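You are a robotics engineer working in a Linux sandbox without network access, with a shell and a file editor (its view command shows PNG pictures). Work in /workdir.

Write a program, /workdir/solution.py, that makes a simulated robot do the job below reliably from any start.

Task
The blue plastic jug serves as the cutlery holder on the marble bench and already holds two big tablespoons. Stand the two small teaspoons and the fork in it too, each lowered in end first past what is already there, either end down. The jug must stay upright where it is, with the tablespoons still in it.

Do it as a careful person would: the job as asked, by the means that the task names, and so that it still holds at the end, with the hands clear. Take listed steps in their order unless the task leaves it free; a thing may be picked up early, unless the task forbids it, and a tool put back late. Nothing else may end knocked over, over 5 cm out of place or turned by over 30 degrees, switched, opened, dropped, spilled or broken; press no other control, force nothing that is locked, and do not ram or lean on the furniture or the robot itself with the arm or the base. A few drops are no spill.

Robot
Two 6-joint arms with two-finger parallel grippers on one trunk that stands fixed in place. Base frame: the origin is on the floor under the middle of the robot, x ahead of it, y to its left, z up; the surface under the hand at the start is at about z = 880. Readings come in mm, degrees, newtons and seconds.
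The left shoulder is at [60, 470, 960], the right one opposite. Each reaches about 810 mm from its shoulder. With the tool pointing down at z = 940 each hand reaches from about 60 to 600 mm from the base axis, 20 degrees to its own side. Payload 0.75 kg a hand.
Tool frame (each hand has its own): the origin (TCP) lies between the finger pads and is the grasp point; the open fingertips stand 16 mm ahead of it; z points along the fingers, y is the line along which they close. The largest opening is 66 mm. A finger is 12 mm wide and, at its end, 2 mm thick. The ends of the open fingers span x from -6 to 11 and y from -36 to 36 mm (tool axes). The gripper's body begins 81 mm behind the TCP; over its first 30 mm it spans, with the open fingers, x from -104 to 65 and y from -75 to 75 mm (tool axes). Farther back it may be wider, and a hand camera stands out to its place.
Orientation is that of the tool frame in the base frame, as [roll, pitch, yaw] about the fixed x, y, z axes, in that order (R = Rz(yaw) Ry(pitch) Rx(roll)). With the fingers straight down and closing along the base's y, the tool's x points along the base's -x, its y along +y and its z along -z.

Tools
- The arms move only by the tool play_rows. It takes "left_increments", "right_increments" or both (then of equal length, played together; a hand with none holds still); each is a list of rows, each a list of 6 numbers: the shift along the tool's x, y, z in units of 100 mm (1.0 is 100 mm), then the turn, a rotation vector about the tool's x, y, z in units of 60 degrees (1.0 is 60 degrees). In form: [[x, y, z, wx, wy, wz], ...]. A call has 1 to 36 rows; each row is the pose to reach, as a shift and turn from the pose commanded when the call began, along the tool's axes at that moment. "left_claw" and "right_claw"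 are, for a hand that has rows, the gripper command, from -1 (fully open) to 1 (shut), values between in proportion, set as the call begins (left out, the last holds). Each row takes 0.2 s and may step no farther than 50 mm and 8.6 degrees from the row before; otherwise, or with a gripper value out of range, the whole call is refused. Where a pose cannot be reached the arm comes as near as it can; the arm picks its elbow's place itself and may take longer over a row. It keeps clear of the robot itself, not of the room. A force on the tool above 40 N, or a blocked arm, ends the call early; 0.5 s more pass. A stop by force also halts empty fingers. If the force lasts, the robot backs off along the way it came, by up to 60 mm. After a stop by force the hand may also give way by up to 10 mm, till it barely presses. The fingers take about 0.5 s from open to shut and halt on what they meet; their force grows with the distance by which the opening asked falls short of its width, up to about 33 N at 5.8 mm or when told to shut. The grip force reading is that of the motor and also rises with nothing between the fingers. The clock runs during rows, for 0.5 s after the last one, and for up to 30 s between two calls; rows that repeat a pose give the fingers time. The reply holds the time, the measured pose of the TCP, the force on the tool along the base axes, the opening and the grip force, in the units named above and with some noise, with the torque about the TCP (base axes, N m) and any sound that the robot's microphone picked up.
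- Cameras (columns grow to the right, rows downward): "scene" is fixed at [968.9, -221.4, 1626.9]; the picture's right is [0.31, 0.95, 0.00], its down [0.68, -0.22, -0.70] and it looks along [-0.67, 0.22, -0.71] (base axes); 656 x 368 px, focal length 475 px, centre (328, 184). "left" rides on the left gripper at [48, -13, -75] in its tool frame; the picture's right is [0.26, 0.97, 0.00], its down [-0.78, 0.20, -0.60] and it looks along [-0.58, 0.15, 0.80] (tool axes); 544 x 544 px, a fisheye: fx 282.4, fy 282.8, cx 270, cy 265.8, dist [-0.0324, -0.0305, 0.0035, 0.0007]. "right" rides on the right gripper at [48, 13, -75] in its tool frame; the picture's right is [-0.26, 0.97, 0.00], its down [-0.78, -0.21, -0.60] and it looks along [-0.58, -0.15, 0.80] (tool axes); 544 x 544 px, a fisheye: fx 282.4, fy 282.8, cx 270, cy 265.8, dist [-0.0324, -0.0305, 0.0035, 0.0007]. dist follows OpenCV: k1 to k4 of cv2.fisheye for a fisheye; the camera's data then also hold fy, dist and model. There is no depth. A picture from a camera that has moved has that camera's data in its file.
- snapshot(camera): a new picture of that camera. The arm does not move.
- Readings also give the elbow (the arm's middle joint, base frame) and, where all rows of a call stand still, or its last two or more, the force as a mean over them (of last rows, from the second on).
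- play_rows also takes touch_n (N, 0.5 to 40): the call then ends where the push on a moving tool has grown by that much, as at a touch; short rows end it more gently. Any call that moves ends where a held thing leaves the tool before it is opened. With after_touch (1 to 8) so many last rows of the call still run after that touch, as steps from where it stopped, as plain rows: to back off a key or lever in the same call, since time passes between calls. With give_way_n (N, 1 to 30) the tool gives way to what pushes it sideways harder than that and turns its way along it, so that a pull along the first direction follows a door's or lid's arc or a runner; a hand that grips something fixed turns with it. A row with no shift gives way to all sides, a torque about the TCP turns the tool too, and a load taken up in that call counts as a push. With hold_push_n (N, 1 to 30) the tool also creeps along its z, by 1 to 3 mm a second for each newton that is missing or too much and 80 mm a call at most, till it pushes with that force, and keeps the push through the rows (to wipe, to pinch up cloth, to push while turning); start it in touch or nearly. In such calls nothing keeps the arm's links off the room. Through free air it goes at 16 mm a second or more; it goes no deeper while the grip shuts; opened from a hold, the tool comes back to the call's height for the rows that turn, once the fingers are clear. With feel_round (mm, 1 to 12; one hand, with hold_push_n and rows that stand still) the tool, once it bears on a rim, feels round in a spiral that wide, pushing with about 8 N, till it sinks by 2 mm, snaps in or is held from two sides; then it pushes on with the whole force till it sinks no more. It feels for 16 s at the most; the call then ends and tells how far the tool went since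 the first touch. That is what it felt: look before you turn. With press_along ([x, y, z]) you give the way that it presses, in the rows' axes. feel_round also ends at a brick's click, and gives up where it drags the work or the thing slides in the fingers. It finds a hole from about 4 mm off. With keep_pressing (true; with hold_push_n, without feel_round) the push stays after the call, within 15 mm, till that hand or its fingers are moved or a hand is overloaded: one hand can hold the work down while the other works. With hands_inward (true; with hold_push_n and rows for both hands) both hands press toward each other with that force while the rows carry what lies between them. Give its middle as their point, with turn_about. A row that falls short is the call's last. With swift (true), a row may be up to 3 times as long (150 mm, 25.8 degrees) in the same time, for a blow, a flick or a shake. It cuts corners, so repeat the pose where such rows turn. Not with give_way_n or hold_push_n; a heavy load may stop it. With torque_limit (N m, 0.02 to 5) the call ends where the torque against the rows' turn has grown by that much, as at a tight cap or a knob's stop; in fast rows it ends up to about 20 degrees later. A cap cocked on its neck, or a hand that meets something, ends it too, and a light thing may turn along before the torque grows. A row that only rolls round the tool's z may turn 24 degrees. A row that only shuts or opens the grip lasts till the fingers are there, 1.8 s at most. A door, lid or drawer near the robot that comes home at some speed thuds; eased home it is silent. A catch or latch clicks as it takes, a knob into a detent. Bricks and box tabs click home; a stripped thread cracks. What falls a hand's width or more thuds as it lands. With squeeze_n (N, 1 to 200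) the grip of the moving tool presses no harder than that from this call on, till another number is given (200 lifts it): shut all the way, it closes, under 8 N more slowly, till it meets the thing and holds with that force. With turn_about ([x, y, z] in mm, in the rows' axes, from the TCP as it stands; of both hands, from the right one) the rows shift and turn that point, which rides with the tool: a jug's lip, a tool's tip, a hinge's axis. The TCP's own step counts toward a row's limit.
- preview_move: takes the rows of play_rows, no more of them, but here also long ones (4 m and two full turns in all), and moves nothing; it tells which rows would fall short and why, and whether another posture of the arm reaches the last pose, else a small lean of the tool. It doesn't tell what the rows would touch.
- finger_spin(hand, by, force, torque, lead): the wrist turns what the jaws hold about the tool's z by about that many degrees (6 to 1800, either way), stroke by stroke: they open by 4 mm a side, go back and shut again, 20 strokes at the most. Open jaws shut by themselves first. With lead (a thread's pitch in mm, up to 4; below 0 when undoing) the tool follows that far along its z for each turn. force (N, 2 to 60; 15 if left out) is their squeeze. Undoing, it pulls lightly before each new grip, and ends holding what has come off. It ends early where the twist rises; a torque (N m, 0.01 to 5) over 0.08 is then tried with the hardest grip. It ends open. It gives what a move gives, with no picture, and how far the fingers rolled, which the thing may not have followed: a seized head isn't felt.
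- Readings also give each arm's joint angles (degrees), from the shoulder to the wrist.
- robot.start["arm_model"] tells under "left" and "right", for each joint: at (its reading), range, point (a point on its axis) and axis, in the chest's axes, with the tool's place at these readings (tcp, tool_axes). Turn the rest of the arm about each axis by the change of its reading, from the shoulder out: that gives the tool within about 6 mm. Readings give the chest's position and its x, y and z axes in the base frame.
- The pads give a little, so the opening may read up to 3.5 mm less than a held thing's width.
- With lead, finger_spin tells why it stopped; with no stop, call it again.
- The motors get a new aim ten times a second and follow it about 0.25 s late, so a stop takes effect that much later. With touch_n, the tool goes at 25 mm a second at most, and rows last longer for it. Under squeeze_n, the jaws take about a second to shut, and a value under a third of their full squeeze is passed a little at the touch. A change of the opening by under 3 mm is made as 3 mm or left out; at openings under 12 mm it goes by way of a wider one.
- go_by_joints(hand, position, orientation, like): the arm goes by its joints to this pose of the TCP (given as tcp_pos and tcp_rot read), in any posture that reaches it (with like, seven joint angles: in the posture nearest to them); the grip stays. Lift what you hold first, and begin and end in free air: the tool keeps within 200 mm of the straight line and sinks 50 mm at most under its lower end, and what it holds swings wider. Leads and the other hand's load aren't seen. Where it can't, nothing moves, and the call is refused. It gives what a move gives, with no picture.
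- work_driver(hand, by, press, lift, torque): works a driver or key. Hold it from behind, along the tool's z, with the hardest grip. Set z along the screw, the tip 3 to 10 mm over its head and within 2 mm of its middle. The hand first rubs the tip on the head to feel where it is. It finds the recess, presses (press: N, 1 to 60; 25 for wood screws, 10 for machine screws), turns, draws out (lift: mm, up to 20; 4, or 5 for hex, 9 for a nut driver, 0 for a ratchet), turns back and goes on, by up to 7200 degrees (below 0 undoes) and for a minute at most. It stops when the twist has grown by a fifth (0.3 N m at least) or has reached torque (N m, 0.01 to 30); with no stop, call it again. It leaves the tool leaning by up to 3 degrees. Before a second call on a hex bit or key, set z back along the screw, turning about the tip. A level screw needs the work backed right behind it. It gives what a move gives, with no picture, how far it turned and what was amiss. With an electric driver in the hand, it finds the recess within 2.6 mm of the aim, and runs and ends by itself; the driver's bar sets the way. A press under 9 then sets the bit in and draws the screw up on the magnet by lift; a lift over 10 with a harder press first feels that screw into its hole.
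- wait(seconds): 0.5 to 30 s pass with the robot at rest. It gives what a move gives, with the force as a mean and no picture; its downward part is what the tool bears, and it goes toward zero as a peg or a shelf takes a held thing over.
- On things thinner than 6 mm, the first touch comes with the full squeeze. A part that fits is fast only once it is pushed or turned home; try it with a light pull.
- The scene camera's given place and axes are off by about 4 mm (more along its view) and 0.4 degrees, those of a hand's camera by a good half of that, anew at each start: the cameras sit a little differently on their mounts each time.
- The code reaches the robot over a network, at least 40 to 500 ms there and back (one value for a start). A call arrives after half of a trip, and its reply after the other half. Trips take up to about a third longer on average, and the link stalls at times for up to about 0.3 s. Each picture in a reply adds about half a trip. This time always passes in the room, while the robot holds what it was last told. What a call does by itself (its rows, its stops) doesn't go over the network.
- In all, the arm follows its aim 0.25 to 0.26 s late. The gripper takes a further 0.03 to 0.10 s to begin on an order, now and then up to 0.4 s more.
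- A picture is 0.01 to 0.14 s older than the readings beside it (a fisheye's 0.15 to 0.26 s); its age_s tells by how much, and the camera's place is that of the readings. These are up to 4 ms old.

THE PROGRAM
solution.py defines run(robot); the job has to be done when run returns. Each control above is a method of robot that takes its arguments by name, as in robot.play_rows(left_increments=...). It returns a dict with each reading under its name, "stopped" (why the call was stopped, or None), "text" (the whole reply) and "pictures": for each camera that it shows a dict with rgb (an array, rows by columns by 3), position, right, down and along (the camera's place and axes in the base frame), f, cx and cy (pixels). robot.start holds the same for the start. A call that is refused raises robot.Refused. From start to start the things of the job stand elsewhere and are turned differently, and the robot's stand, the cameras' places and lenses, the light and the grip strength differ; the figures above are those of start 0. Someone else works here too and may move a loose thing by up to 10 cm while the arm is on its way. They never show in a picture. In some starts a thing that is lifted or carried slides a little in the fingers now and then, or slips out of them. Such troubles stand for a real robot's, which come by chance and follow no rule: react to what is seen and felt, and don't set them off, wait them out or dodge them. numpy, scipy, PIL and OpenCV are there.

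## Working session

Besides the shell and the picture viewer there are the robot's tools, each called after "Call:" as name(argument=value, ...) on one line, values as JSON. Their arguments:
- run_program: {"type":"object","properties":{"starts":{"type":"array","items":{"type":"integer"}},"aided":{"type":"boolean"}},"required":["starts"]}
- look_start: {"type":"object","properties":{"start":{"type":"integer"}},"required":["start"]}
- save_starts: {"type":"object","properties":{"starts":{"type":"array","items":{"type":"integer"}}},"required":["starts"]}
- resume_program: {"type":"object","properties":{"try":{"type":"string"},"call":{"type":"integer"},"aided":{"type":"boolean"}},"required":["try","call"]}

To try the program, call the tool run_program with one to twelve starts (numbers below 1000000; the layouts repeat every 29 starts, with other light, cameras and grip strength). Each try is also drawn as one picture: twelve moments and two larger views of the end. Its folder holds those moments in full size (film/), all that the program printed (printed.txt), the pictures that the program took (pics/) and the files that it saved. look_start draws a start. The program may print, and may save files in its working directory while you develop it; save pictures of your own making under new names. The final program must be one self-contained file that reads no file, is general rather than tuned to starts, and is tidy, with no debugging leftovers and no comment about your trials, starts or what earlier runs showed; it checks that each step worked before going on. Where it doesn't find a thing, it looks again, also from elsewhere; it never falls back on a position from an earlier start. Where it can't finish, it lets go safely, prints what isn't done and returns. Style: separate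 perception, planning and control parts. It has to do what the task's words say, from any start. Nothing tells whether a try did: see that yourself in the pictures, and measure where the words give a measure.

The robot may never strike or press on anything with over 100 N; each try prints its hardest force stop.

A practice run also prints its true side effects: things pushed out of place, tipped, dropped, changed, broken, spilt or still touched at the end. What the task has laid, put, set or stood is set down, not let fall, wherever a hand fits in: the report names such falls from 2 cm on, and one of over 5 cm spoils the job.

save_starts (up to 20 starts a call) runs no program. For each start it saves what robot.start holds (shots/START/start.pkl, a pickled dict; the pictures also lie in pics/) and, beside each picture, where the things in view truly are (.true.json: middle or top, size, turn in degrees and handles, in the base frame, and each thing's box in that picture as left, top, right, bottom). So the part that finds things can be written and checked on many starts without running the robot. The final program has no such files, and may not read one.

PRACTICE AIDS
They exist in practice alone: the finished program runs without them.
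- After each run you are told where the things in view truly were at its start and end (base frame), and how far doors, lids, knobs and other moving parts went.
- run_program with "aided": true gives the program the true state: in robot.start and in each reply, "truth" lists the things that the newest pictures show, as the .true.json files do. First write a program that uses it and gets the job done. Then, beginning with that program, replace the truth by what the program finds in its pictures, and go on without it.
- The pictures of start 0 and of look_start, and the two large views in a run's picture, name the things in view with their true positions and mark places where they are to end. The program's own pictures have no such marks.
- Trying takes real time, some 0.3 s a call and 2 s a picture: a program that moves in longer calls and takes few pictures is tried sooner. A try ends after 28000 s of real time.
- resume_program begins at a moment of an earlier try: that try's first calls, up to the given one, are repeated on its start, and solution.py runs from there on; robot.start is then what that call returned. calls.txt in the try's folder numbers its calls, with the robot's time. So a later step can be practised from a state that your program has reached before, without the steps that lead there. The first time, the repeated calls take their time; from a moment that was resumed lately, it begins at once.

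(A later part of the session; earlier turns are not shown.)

```bash
cd /workdir; cat dev/dbg.py dev/t_piv.py dev/t_desc.py dev/t_plan.py dev/lib.py dev/sub.py dev/build.sh dev/show.py
```

```text
# ---- development wrappers (never part of the final file) ----
import pickle, time, traceback
np.set_printoptions(suppress=True, precision=1, linewidth=220)
_L=[]; _F=open('trace.txt','w'); _T={'truth':None,'t':0}
def _p(*a):
    print(f"[{_T['t']:5.0f}]",*a,file=_F,flush=True)
class _Robot:
    def __init__(s,r): s.r=r; s.start=r.start; s.Refused=r.Refused; s.n=0
    def __getattr__(s,k):
        def f(**kw):
            o=getattr(s.r,k)(**kw); s.n+=1; _T['t']=o.get('time_s',_T['t'])
            if o.get('truth') is not None: _T['truth']=o['truth']
            x=[(a,o[a]) for a in o if 'sound' in a or 'heard' in a or 'micro' in a]
            if x or o.get('stopped'): _p('  call',s.n,k,'STOP',str(o.get('stopped'))[:90],x)
            if k=='snapshot':
                c=kw['camera']; a=_J.arms.get(c)
                _L.append(dict(n=s.n,cam=c,pic=o['pictures'][c],pose=(a.pose.position,a.pose.axes) if a else None,width=a.width if a else None,q=a.joints if a else None,truth=o.get('truth'),tag=traceback.extract_stack()[-3].name))
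            return o
        return f
def _near(p):
    T=[t for t in _T['truth'] or [] if t['name'] in('teaspoon','fork')]
    return min(T,key=lambda t:np.linalg.norm(np.array(t['centre'])-p),default=None)
def _wrap(owner,name,show):
    g=globals(); f=g[name] if owner is None else getattr(owner,name)
    def w(*a,**k):
        t=time.process_time(); r=f(*a,**k); m=show(r,*a,**k)
        if m is not None: _p(name,m,f'({time.process_time()-t:.1f}s)' if time.process_time()-t>2 else '')
        return r
    if owner is None: g[name]=w
    else: setattr(owner,name,w)
_ps=lambda p:f'{p.shape.name[0]}({p.centre[0]:.0f},{p.centre[1]:.0f},{wrap(p.heading):.0f}){p.score:.2f}'
_wrap(None,'find_pieces',lambda r,*a:f'#{len(_L)-1} '+' '.join(map(_ps,r[:4])))
_wrap(None,'track_piece',lambda r,*a:f'#{len(_L)-1} {r[0]:.2f} {r[1] and r[1].state}')
_wrap(None,'fit_rim',lambda r,v,near,reach:f'#{len(_L)-1} {r and (r.centre,r.centre-near,r.twist)}')
_wrap(None,'plan_move',lambda r,*a,**k:r and f'{r.hand} c{r.cost:.1f} from{r.grasp.from_end:.0f} lean{r.grasp.lean} spin{r.grasp.spin} roll{r.grasp.roll} '+(_ps(r.spot) if r.spot else ''))
_wrap(Jug,'set_sectors',lambda r,s,a,b:None if a.all() else f'stems {SECTORS[a].astype(int).tolist()[::2]} handle {SECTORS[b]}')
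def _held(arm,tag):
    h=arm.body.hold
    if _T['truth'] is None or h is None: return
    if traceback.extract_stack()[-3].name=='lay_down': return
    if traceback.extract_stack()[-3].name=='lower_into_jug' and 80>arm.pose.place(h.foot[None])[0,2]-884>25: return
    _J.robot.snapshot(camera=arm.hand); _L[-1]['tag']=tag; _L[-1]['grasp']=(h.shape.name,h.grasp.from_end,h.grasp.lean,h.grasp.spin,h.grasp.roll)
    c=arm.pose.place(h.at([h.shape.solid_length/2]))[0]; d=arm.pose.axes@h.axes[:,0]; t=_near(c)
    A=arm.pose.axes@h.axes; J=[x['top'] for x in _T['truth'] if x['name']=='jug']
    _p(f'   held #{len(_L)-1} w',arm.width,'model',c,'true-model',t and np.array(t['centre'])-c,t and f"dyaw{wrap(t['yaw']-heading_of(-A[:,1])):.0f} dtilt{t['tilt']-np.degrees(np.arccos(A[2,2])):.0f} {t['foot_top_z']}",'jug',J and J[0][:2])
def _grip(r,arm,opening,rows=4):
    return f'{arm.hand} {opening} -> {arm.width} F{arm.reading[arm.hand+"_gripper_force"]} at {arm.pose.position} {arm.reading[arm.hand+"_ft_force"]} q{arm.joints.round()}' if rows>4 else None
_wrap(Arm,'grip',_grip)
_wrap(None,'new_side',lambda r,*a:f'{r}')
_wrap(Arm,'touch_down',lambda r,arm,pose,**k:f'err {arm.pose.position-pose.position}')
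0 and _wrap(Arm,'slide',lambda r,arm,pose,*a,**k:f'e{arm.pose.position-pose.position} z{arm.pose.position[2]} F{arm.reading[arm.hand+"_ft_force"]}' if traceback.extract_stack()[-3].name=='touch_down' else None)
_ch=Arm.check_hold
def _check(arm): _held(arm,'check'); _ch(arm)
Arm.check_hold=_check
_os=outline_score
def outline_score(sh,sup):
    r=_os(sh,sup)
    if traceback.extract_stack()[-2].name=='take': _p(f'mid #{len(_L)-1} {r:.2f}',traceback.sys._getframe(1).f_locals['fit'].state)
    return r
_rs=Placing.resting
def _rest(s,sh,side): _p('placed',s.foot,'side',side,'swing',s.swing,f'c{s.cost:.1f}'); return _rs(s,sh,side)
Placing.resting=_rest
_print=print
def print(*a,**k):
    _print(*a,**k) if k else _print(str(a[0])[:110])
    if 'file' not in k: _p('PRINT',str(a[0])[:60])
def run(robot):
    global _J
    _J=Job(_Robot(robot))
    try: _J.work()
    finally:
        _J.finish()
        _p('calls',_J.robot.n); pickle.dump(_L,open('log.pkl','wb'))

def _injug():
    T=_T['truth'] or []; J=[x['top'] for x in T if x['name']=='jug']
    if not J: return
    for t in T:
        d=np.array(t.get('centre',[0,0,0]))-J[0]
        if t['name'] in('teaspoon','fork','tablespoon') and np.hypot(*d[:2])<110:
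            _p('   in jug',t['name'],f"r{np.hypot(*d[:2]):.0f} side{heading_of(d)%360:.0f} z{t['centre'][2]:.0f} {t['foot_top_z']} tilt{t['tilt']}")
_wrap(Job,'look_into_jug',lambda r,s:_injug())
from lib import *
a=np.linspace(0,2*np.pi,20,endpoint=False)
RZ=float(os.environ.get('RZ',2.5))
BOWL=np.concatenate([np.c_[105+19.5*k*np.cos(a),14*k*np.sin(a),np.full(20,RZ-6*(1-k*k))] for k in (1,.75,.4)])
def turned(h,d,y):
    p=h.at(h.grasp.from_end); R=rot_y(d)@rot_x(y)
    return Hold(h.grasp,p+R@(h.end-p),R@h.axes)
def sil(v,P,h):
    px=v.project(P.place(h.end+BOWL@h.axes.T)); return cv2.convexHull(np.round(px*8).astype(np.int32))
def search(v,P,h):
    red=v.rgb[...,0]; best=[]
    for d in np.arange(-8,17,1.):
        for y in np.arange(-5,5.1,1.):
            m=np.zeros(red.shape,np.uint8); hull=sil(v,P,turned(h,d,y))
            cv2.polylines(m,[hull],True,1,6,shift=3); cv2.fillConvexPoly(m,hull,2,shift=3); m*=v.usable
            i,o=red[m==2],red[m==1]
            if len(i)>25 and len(o)>25: best.append(((i.mean()-o.mean())*min(1,(len(i)/90)**.5),d,y))
    return sorted(best)[::-1]
ims=[]
for r in sys.argv[1:]:
    L=pickle.load(open(f'/workdir/runs/{r}/log.pkl','rb'))
    for i,l in enumerate(L):
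        if 'grasp' in l and l['grasp'][0]=='teaspoon' and L[i-1]['tag'] in('lower_into_jug','stand_in_jug') and L[i-2].get('tag')=='check' and L[i-3]['tag']=='take':
            n,fe,le,sp,ro=l['grasp']; h=Grasp(TEASPOON,fe,le,sp,ro).hold(); P=Pose(*l['pose']); v=View(l['pic'],P,l['width'])
            t=time.time(); B=search(v,P,h); s,d,y=B[0]; other=max([b[0] for b in B if abs(b[1]-d)>3])
            im=l['pic']['rgb'][...,::-1].copy(); im[v.usable==0]//=2; k=4
            im=cv2.resize((255*(im[195:290,225:290]/255.)**.75).astype(np.uint8),None,fx=k,fy=k,interpolation=cv2.INTER_CUBIC)
            for hh,c in((h,(0,0,255)),(turned(h,d,y),(0,255,0))): cv2.polylines(im,[((sil(v,P,hh)/8-[225,195]+.5)*k).astype(np.int32)],True,c,1)
            cv2.putText(im,f"{r[2:]} #{i} d{d:.0f} y{y:.0f} {s:.0f}/{other:.0f}",(2,14),0,.45,(0,255,255),1); ims.append(im)
print(time.time()-t)
cv2.imwrite('m.png',mont(ims,6))
from lib import *
ims=[]
for r in sys.argv[1:]:
    L=pickle.load(open(f'/workdir/runs/{r}/log.pkl','rb'))
    idx=[i for i,l in enumerate(L) if l['tag'] in('lower_into_jug','stand_in_jug')]
    groups=[]; 
    for i in idx:
        if groups and i-groups[-1][-1]<3: groups[-1].append(i)
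        else: groups.append([i])
    for g in groups:
        if len(g)<4: continue
        V=[View(L[i]['pic'],Pose(*L[i]['pose']),L[i]['width']) for i in g]
        J=[x['top'] for l in L[:g[0]+1] for x in l['truth'] or [] if x['name']=='jug']
        J=np.r_[J[-1][:2],1010.] if J else np.r_[L[g[-1]]['pose'][0][:2],1010.]
        rim=fit_rim(V[0],J,60)
        if rim is None: continue
        fit=OutlineFit(rim.piece,DESCENT_SPREAD); out=f'{r[2:]} #{g[0]} look {rim.centre-J}'
        for v in V[1:]:
            s=fit.add(v,blue_excess(v),(24.,12.,6.,3.,2.)); out+=f' | {fit.centre-J} {fit.twist[:2]} {np.nansum(s):.0f}/{np.isfinite(s).sum()}'
        # true direction of the piece against the twisted model
        l=L[g[-1]+1]
        if 'grasp' in l:
            n,fe,le,sp,ro=l['grasp']; h=Grasp(TEASPOON if n=='teaspoon' else FORK,fe,le,sp,ro).hold(); A=turn(fit.twist)@l['pose'][1]@h.axes
            c=l['pose'][0]; t=min([t for t in l['truth'] if t['name']==n],key=lambda t:np.linalg.norm(np.array(t['centre'])-c+[0,0,40]),default=None)
            if t: out+=f" {n[0]} dtilt {t['tilt']-np.degrees(np.arccos(A[2,2])):.1f}"
        print(out)
from lib import *
def setup(s):
    st,T=start(s); v=start_view(st,'scene'); room=Room(); foot=find_jug(v); room.jug=Jug(foot)
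    J=[x for x in T if x['name']=='measuring jug']
    if not J: return None
    y=J[0]['yaw']; d=wrap(SECTORS-y); room.jug.set_sectors((d>-4)&(d<30),abs(d)<4)
    room.pieces=[Piece(TEASPOON if t['name']=='teaspoon' else FORK,np.r_[t['centre'][:2],884],t['yaw']+90) for t in T if t['name'] in('teaspoon','fork')]
    room.pieces.sort(key=lambda p:p.shape.length)
    room.take_in(v)
    # stand-in for hand views
    X=room.grid.points; cl=[t for t in T if t['name'] in('tea glass','arak glass','coffee cup')]
    if cl: room.votes[(X[...,0]<cl[0]['centre'][0]-65)&(X[...,0]>room.front_edge)]=1
    room.update_clutter()
    B={h:Body(Kinematics(st,h),np.array([48,13*(1 if h=='right' else -1),-75.])) for h in('left','right')}
    return room,B,y
if __name__=='__main__':
  for s in range(int(sys.argv[1]),int(sys.argv[2])):
    r=setup(s)
    if not r: continue
    room,B,y=r; out=f'{s:2d} e{room.front_edge:.0f}'; t0=time.time()
    for p in list(room.pieces):
        m=plan_move(B,room,p,3.0,Counter()); out+=' | '+p.shape.name[0]
        if m and m.spot:
            out+=f' R({m.hand[0]}{m.cost:.1f})'; room.pieces[[q is p for q in room.pieces].index(True)]=p=m.spot; m=plan_move(B,room,p,6.0,Counter())
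        if not m or m.spot: out+=' NONE'; continue
        h=m.grasp.hold(); pl=plan_placing(B[m.hand],room,h); b=replace(B[m.hand],opening=19)
        q=b.kinematics.solve(pl.pose(h,room.jug.foot,0))
        out+=f' {m.hand[0]}{m.grasp.lean:.0f} c{m.cost:.1f}/{pl.cost:.1f} {"U" if m.grasp.spin else ""} s{wrap(pl.side-y):4.0f} r{np.hypot(*pl.foot[:2]):.0f} w{np.linalg.norm(pl.swing):.0f} l{np.degrees(np.arccos(abs((pl.axes@h.axes)[2,0]))):.0f} g{b.clearance(q,room.things_distance):.0f}'
        room.jug.add(pl.resting(p.shape,pl.side)); room.pieces=[q for q in room.pieces if q is not p]
    print(out,f'{time.time()-t0:.0f}s',flush=True)
import glob,pickle,json,sys,time,os
os.environ['OMP_NUM_THREADS']='1'
src=''.join(open(f).read() for f in sorted(glob.glob('/workdir/src/[a-y]_*.py')))
import types
S=types.ModuleType('S'); sys.modules['S']=S
exec(compile(src,'/workdir/dev/all.py','exec'),S.__dict__); open('/workdir/dev/all.py','w').write(src)
from S import *
from mont import mont
np.set_printoptions(suppress=True,precision=1,linewidth=220)
cv2.setNumThreads(1)
def start(s):
    st=pickle.load(open(f'/workdir/shots/{s}/start.pkl','rb')); T={}
    for c in('scene','left','right'):
        for x in json.load(open(f'/workdir/shots/{s}/pics/000_{c}.true.json'))['things']: T[x['name']+str(x.get('centre'))]=x
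    return st,list(T.values())
def pose_of(r,h): return Pose(np.array(r[h+'_tcp_pos'],float),Rotation.from_euler('xyz',r[h+'_tcp_rot'],degrees=True).as_matrix())
def start_view(st,c): return View(st['pictures'][c]) if c=='scene' else View(st['pictures'][c],pose_of(st,c),66)
def sub(path,old,new,count=1):
    path='/workdir/src/'+path
    s=open(path).read(); assert old in s,(path,old); open(path,'w').write(s.replace(old,new,count))
def between(path,a,b,new):
    path='/workdir/src/'+path
    s=open(path).read(); i=s.index(a); j=s.index(b,i) if b else len(s); open(path,'w').write(s[:i]+new+s[j:])
#!/bin/bash
# usage: build.sh [extra files appended]
cd /workdir; cat src/[a-y]_*.py "$@" > solution.py; python3 -m py_compile solution.py && wc -l solution.py; rm -rf __pycache__
import pickle,sys,cv2,numpy as np,glob
sys.path.insert(0,'/workdir/dev')
from mont import mont
ims=[]; crop=False
for a in sys.argv[1:]:
    if a=='crop': crop=True; continue
    if '_' in a: name=a; log=pickle.load(open(f'/workdir/runs/{a}/log.pkl','rb')); continue
    l=log[int(a)]; im=l['pic']['rgb'][...,::-1].copy()
    if im.shape[1]>544: im=cv2.resize(im,None,fx=400/656,fy=400/656,interpolation=cv2.INTER_AREA)
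    elif crop: im=cv2.resize(im[0:300,122:422],(400,400),interpolation=cv2.INTER_CUBIC)
    else: im=cv2.resize(im,(400,400),interpolation=cv2.INTER_AREA)
    cv2.putText(im,f"{name[4:]} #{a} {l.get('tag','')}",(5,18),0,.5,(0,255,255),1); ims.append(im)
cv2.imwrite('/workdir/dev/m.png',mont(ims,min(4,len(ims))))
```

```bash
cd /workdir; for s in 0 2; do echo == $s; cut -c1-170 runs/016_start$s/trace.txt | grep -v "find_pieces\|set_sectors\|track_piece\|mid #\|PRINT A\|new_side" | sed 's/array(//g; s/, *\[[^[]*$//' | head -70; done; ls runs/016_start2; head -c 1500 runs/016_start2/calls.txt
```

```text
== 0
[   25] fit_rim #1 ([ 533.3,   95.5, 1006.4]), [ 2.7, -6.5, -3.6])
[   25]    in jug tablespoon r30 side296 z964 [884.0, 1045.0] tilt117
[   25]    in jug tablespoon r41 side276 z971 [880.0, 1061.0] tilt95
[   28] plan_move left c7.7 from19 lean37.0 spin0.0 roll0.0  
[   56] touch_down err [ 0.5  0.1 -0.4] 
[   58] grip left 0.0 -> 9.6 F32.8 at [487.1 282.5 897.3] [-0.3, 0.7, 11.4] q[  10.   18.  107.   49.   47. -101.] 
[   60]    held #5 w 9.6 model [494.8 242.2 925.3] true-model [ 4.2 -1.2  0.7] dyaw5 dtilt-2 [921.0, 931.0] jug []
[   68] fit_rim #6 ([ 533.7,   94.3, 1012.6]), [ 0.4, -1.1,  2.6])
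[   72]    held #7 w 9.6 model [ 536.4  106.1 1095. ] true-model [ 0.6 -0.1  1. ] dyaw4 dtilt2 [1032.0, 1159.0] jug []
[   72] fit_rim #8 ([ 530.6,  107.2, 1012.6]), [-3.1, 12.9, -0. ])
[   75]    held #9 w 9.6 model [ 547.5  107.9 1025.4] true-model [ 0.5 -0.9  0.6] dyaw4 dtilt2 [963.0, 1089.0] jug []
[   75] fit_rim #10 ([ 530.3,  101.5, 1010. ]), [-0.3, -5.7, -2.6])
[   78] fit_rim #11 ([ 530.4,  100.3, 1009.2]), [ 0.1, -1.2, -0.7])
[   92] touch_down err [0.8 0.1 1.2] 
[   92]    held #12 w 9.6 model [563.4 100.3 944.7] true-model [ 0.6 -1.3  0.3] dyaw4 dtilt2 [883.0, 1007.0] jug []
[   94] grip left 26.0 -> 26.4 F0.2 at [558.2 100.2 990.3] [9.4, -8.8, 1.3] q[  45.   36.   58.  -31.   60. -125.] 
[   94] placed [17.  0.  4.] side 0.0 swing [ -9.9 -12.5   0. ] c4.3
[  101] fit_rim #13 ([ 536.2,   96.1, 1007.9]), [ 2.9,  0.7, -2.1])
[  101]    in jug teaspoon r36 side2 z945 [883.0, 1007.0] tilt77
[  101]    in jug tablespoon r41 side276 z971 [880.0, 1061.0] tilt95
[  101]    in jug tablespoon r26 side291 z962 [883.0, 1041.0] tilt120
[  105] plan_move left c7.2 from19 lean48.0 spin0.0 roll0.0  
[  133] touch_down err [-0.3  0.  -0.8] 
[  136] grip left 0.0 -> 9.9 F32.8 at [365.3 174.3 897.5] [-7.5, 7.3, 10.8] q[ 60.  39.  76. -36. 100. 133.] 
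[  138]    held #17 w 9.9 model [384.3 218.4 926. ] true-model [ 0.7  4.6 -1. ] dyaw1 dtilt-3 [922.0, 929.0] jug []
[  152] fit_rim #18 ([ 535. ,   97.7, 1012.9]), [-1.3,  1.6,  2.9])
[  156]    held #19 w 9.2 model [ 533.1  120.2 1087.7] true-model [1.9 3.8 3.3] dyaw4 dtilt4 [1029.0, 1154.0] jug []
[  156] fit_rim #20 ([ 531. ,  102.4, 1007. ]), [-3.9,  4.7, -5.8])
[  160] fit_rim #21 ([ 529.5,   99.9, 1008.4]), [-1.6, -2.5,  1.4])
[  163] fit_rim #22 ([ 529.8,   99.1, 1008.6]), [ 0.3, -0.7,  0.1])
[  178] touch_down err [ 1.5 -0.9 -1.3] 
[  178]    held #23 w 9.2 model [549.8 118.1 941.5] true-model [2.2 1.9 3.5] dyaw4 dtilt3 [882.0, 1008.0] jug []
[  180] grip left 26.0 -> 26.1 F0.0 at [543.2 121.2 989.2] [2.1, -3.8, 8.1] q[  44.   39.   50.  -26.   75. -108.] 
[  180] placed [8.  8.9 4. ] side 48.0 swing [ -9.9 -12.6   0. ] c7.2
[  188] fit_rim #24 ([ 532.8,  101. , 1007.9]), [-3.4,  4.9, -2.1])
[  188]    in jug teaspoon r33 side57 z944 [880.0, 1007.0] tilt92
[  188]    in jug teaspoon r34 side24 z940 [879.0, 1001.0] tilt88
[  188]    in jug tablespoon r40 side277 z970 [880.0, 1061.0] tilt90
[  188]    in jug tablespoon r17 side283 z960 [877.0, 1043.0] tilt114
[  201] plan_move right c11.1 from100 lean-15 spin180 roll0 f(470,-110,-30)0.00 
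[  225] touch_down err [ 0.3 -0.7  3. ] 
[  226]   call 121 play_rows STOP stopped in row 1 (right hand): the force on the tool passed its limit at 43 N (the reading []
[  227] PRINT Setback: the right arm stopped: stopped in row 1 (right hand
[  241] fit_rim #29 ([ 523.4,  101.3, 1008.8]), [-3.6, -6.3, -1.2])
[  241]    in jug teaspoon r33 side57 z944 [880.0, 1007.0] tilt92
[  241]    in jug teaspoon r34 side24 z940 [879.0, 1001.0] tilt88
[  241]    in jug tablespoon r17 side283 z960 [877.0, 1043.0] tilt114
[  241]    in jug tablespoon r40 side277 z970 [880.0, 1061.0] tilt90
[  251] plan_move right c9.8 from100 lean15 spin0 roll0 f(410,-200,-60)0.00 
[  273] touch_down err [1.3 0.3 3.4] 
[  275] grip right 0.0 -> 5.9 F32.8 at [ 478.5 -280.8  895.5] [-1.1, -0.1, 11.4] q[ 21.  20.  96.  10.  55. -62.] 
[  277]    held #33 w 5.9 model [ 475.5 -293.8  921.1] true-model [ 0.5 -0.2  0.9] dyaw-1 dtilt-3 [918.0, 927.0] jug [525.0, 104.0]
[  296] touch_down err [0.7 0.4 0.2] 
[  298] grip right 26.0 -> 23.8 F0.0 at [ 412.1 -209.6  898.5] [-6.7, -2.6, 17.8] q[ 43.  23.  90. -16.  71. 109.] 
[  305] plan_move left c5.6 from68 lean48.0 spin0.0 roll0.0  
[  340] touch_down err [ 4.6 -0.7  1.9] 
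[  342] grip left 0.0 -> 7.6 F33.1 at [ 399.6 -176.9  896.8] [2.4, 2.2, 6.7] q[62. 57. 42. -1. 32. -3.] 
[  345]    held #37 w 7.6 model [ 406.6 -203.6  899. ] true-model [-1.6  3.6  2. ] dyaw2 dtilt-0 [893.0, 910.0] jug []
[  355] fit_rim #38 ([ 519.4,  100.4, 1009. ]), [-4.1, -0.9, -1. ])
[  359]    held #39 w 7.3 model [ 477.2  115.2 1102.5] true-model [-4.2  1.8  6.5] dyaw3 dtilt3 [1018.0, 1200.0] jug [525.0, 104.0]
[  359] fit_rim #40 None 
[  362]    held #41 w 7.3 model [ 474.7  107.1 1054. ] true-model [-3.7  1.9  7. ] dyaw3 dtilt3 [966.0, 1155.0] jug []
[  362] fit_rim #42 ([ 527. ,   98.8, 1011.4]), [ 7.6, -1.6,  2.4])
[  365] fit_rim #43 ([ 527.1,  100. , 1012.1]), [0.1, 1.2, 0.7])
[  377] touch_down err [ 1.2 -0.3  6.9] 
[  377]    held #44 w 7.3 model [478.5  99.6 984.8] true-model [-2.5  1.4  7.2] dyaw3 dtilt3 [896.0, 1088.0] jug []
[  379] grip left 26.0 -> 26.4 F0.0 at [ 477.4  110.8 1018.9] [3.9, -1.6, -1.0] q[29. 35. 52. 33. 87. 75.] 
[  379] placed [-22.   0.   4.] side 180.0 swing [-10.  -12.5   0. ] c5.4
[  387] fit_rim #45 ([ 508.2,  103.9, 1008.4]), [-15.3,   2.5,  -1.6])
[  387]    in jug teaspoon r11 side112 z928 [883.0, 973.0] tilt137
== 2
[   22] fit_rim #1 ([ 465.7,   63.6, 1007.3]), [ 8.7,  0.6, -2.7])
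[   22]    in jug tablespoon r41 side104 z971 [880.0, 1061.0] tilt95
[   22]    in jug tablespoon r30 side124 z964 [884.0, 1045.0] tilt117
[   25] plan_move left c2.9 from19 lean48.0 spin0.0 roll0.0  
[   47] touch_down err [ 5.   0.  10.2] 
[   49] grip left 0.0 -> 0.0 F25.8 at [503.8 363.2 905.1] [-12.0, -1.5, 2.3] q[  -4.   17.  113.   67.   50. -114.] 
[   50]    held #5 w 0.0 model [523.7 320.5 928. ] true-model [ -3.7  -6.5 -45. ] dyaw-2 dtilt-2 [880.0, 887.0] jug [462.0, 70.0]
[   50] PRINT Setback: the teaspoon is not in the fingers.
[   53] grip left 26.0 -> 26.0 F0.1 at [502.2 363.4 942.8] [-0.6, -2.0, -8.2] q[  -4.   13.  111.   62.   53. -106.] 
[   74] fit_rim #7 ([ 468.7,   67.6, 1009.3]), [11.7,  4.6, -0.7])
[   74]    in jug tablespoon r30 side124 z964 [884.0, 1045.0] tilt117
[   74]    in jug tablespoon r41 side104 z971 [880.0, 1061.0] tilt95
[   78] plan_move left c5.3 from68 lean0 spin0 roll0 t(380,280,-90)0.00 
[   98] touch_down err [ 0.4  0.1 -0.1] 
[  100] grip left 0.0 -> 6.8 F33.1 at [342.4 286.  896.2] [2.5, -2.1, 18.1] q[ 33.   3. 119.   0.  56.   4.] 
[  102]    held #11 w 6.8 model [326.2 295.8 921.1] true-model [ 2.8  1.2 -0.1] dyaw-2 dtilt2 [916.0, 926.0] jug []
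[  114] touch_down err [ 0.5 -0.6 -0.2] 
[  116] grip left 26.0 -> 25.2 F0.0 at [379.5 272.6 896.4] [-1.3, 1.8, 3.1] q[ 32.  11. 109.   0.  60. -58.] 
[  122] plan_move left c3.5 from19 lean48.0 spin0.0 roll0.0  
[  140] touch_down err [0.4 0.  3.1] 
[  141]   call 74 play_rows STOP stopped in row 1 (left hand): the force on the tool passed its limit at 42 N (the readings []
[  142] PRINT Setback: the left arm stopped: stopped in row 1 (left hand):
[  164]   call 80 play_rows STOP None [('heard', 'thud, thud')]
[  164] fit_rim #16 ([ 468.8,   67.4, 1009.5]), [11.8,  4.4, -0.5])
[  168] plan_move left c6.4 from19 lean43.0 spin0.0 roll0.0  
[  188] touch_down err [ 0.7 -0.   2.9] 
[  190] grip left 0.0 -> 9.8 F32.8 at [500.9 360.9 897.1] [-7.1, 2.8, 11.7] q[  -3.   18.  112.   62.   48. -108.] 
[  192]    held #20 w 9.8 model [515.  319.8 921.5] true-model [-1.  -4.8 -1.5] dyaw-3 dtilt-1 [915.0, 926.0] jug []
[  203] fit_rim #21 ([ 464.2,   66.9, 1011.2]), [-4.6, -0.5,  1.2])
[  208]    held #22 w 9.5 model [ 450.    59.2 1085.2] true-model [ 1.  -0.2 -1.2] dyaw-3 dtilt3 [1021.0, 1148.0] jug [462.0, 70.0]
[  208] fit_rim #23 None 
[  211]    held #24 w 9.4 model [ 456.3   46.6 1024.1] true-model [-0.3 -0.6  1.9] dyaw-3 dtilt4 [964.0, 1089.0] jug [462.0, 70.0]
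[  211] fit_rim #25 ([ 458.8,   64.8, 1011.4]), [-5.4, -2.1,  0.2])
[  213] fit_rim #26 ([ 458.6,   65. , 1010.8]), [-0.2,  0.1, -0.6])
[  219] touch_down err [ 0.2 -1.4 27.2] 
[  222] grip left 26.0 -> 26.3 F0.0 at [ 455.1   29.7 1020.1] [-4.3, 2.9, -2.2] q[ 40.  37.  48.  26.  77. 122.] 
[  222] placed [ -1.8 -16.9   4. ] side 264.0 swing [-11.2 -11.4   0. ] c6.4
[  222] PRINT Setback: the left arm cannot reach that far.
[  239] fit_rim #28 ([ 462. ,   59.2, 1011.5]), [ 6. , -0.8,  1.5])
[  239]    in jug teaspoon r20 side285 z933 [880.0, 985.0] tilt54
[  239]    in jug tablespoon r40 side94 z971 [880.0, 1061.0] tilt89
[  239]    in jug tablespoon r11 side100 z957 [878.0, 1035.0] tilt120
[  339] plan_move right c4.9 from118 lean37.0 spin180.0 roll0.0  
[  360] touch_down err [ 0.9 -0.7  5.4] 
[  362] grip right 0.0 -> 5.7 F33.2 at [ 346.1 -296.5  896.5] [-4.4, -7.2, 14.9] q[ 21.  -9. 142.  51.  24. -75.] 
[  364]    held #48 w 5.6 model [ 354.2 -275.8  917.7] true-model [-0.2 -4.2  5.3] dyaw-3 dtilt-2 [919.0, 927.0] jug []
[  373] fit_rim #49 ([ 466.6,   63.5, 1001.4]), [ 4.6,  4.2, -8.6])
[  377]    held #50 w 5.6 model [ 470.1   44.4 1120.1] true-model [-7.1  3.6 10.9] dyaw-0 dtilt0 [1035.0, 1227.0] jug []
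[  377] fit_rim #51 None 
[  380] fit_rim #52 None 
[  382] fit_rim #53 ([466.6,  60.9, 999.9]), [ 0. , -2.5, -1.6])
[  396] touch_down err [ 0.5 -0.8  0.6] 
[  396]    held #54 w 5.7 model [502.1  67.4 968.8] true-model [-6.1  5.6 10.2] dyaw-1 dtilt-1 [883.0, 1075.0] jug [461.0, 67.0]
[  398] grip right 26.0 -> 25.4 F0.0 at [492.4  59.4 992.1] [12.2, 16.0, 17.5] q[  53.   43.   47.  -12.   47. -158.] 
[  398] placed [16.6  3.5  4. ] side 12.0 swing [12.7 -9.7  0. ] c4.9
[  405] fit_rim #55 ([466.9,  50.8, 995.2]), [  5. ,  -8.5, -14.8])
[  405]    in jug teaspoon r21 side273 z933 [880.0, 987.0] tilt56
[  405]    in jug fork r16 side30 z964 [883.0, 1045.0] tilt54
[  405]    in jug tablespoon r12 side132 z957 [878.0, 1036.0] tilt120
[  405]    in jug tablespoon r37 side46 z968 [878.0, 1057.0] tilt90
[  416] PRINT Not seen to stand in the jug: 2 teaspoon.
[  416] calls 203
calls.txt
film
film.png
log.pkl
pics
printed.txt
solution.py
trace.txt
1 1.6 s play_rows
2 2.5 s go_by_joints
3 4.2 s play_rows
4 5.1 s go_by_joints
5 9.4 s play_rows
6 12.5 s play_rows
7 12.6 s snapshot
8 21.7 s play_rows
9 21.9 s snapshot
10 24.6 s play_rows
11 24.8 s snapshot
12 29.1 s play_rows
13 35.2 s play_rows
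14 37.6 s play_rows
15 37.7 s snapshot
16 40.2 s play_rows
17 40.4 s snapshot
18 41.8 s play_rows
19 43.0 s play_rows
20 44.1 s play_rows
21 45.5 s play_rows
22 46.6 s play_rows
23 48.6 s play_rows
24 50.5 s play_rows
25 50.6 s snapshot
26 52.6 s play_rows
27 58.9 s play_rows
28 59.0 s snapshot
29 69.0 s play_rows
30 71.9 s play_rows
31 73.6 s play_rows
32 73.7 s snapshot
33 78.1 s play_rows
34 78.2 s snapshot
35 82.8 s play_rows
36 86.9 s play_rows
37 87.1 s snapshot
38 89.3 s play_rows
39 89.5 s snapshot
40 90.8 s play_rows
41 92.3 s play_rows
42 93.3 s play_rows
43 94.4 s play_rows
44 95.4 s play_rows
45 96.5 s play_rows
46 97.5 s play_rows
47 99.6 s play_rows
48 101.7 s play_rows
49 101.8 s snapshot
50 105.3 s play_rows
51 106.8 s play_rows
52 108.3 s play_rows
53 109.3 s play_rows
54 110.4 s play_rows
55 111.4 s play_rows
56 112.5 s play_rows
57 113.5 s play_rows
58 116.2 s play_rows
59 118.1 s play_rows
60 120.6 s play_rows
61 122.3 s play_rows
62 122.4 s snapshot
63 126.5 s play_rows
64 130.9 s play_rows
65 131.1 s snapshot
66 133.5 s play_rows
67 133.6 s snapshot
68 135.0 s play_rows
69 136.0 s play_rows
70 137.3 s play_rows
71 138.3 s play_rows
72 139.4 s play_rows
73 140.5 s play_rows
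74 141.4 s play_rows
75 142.3 s go_by
```

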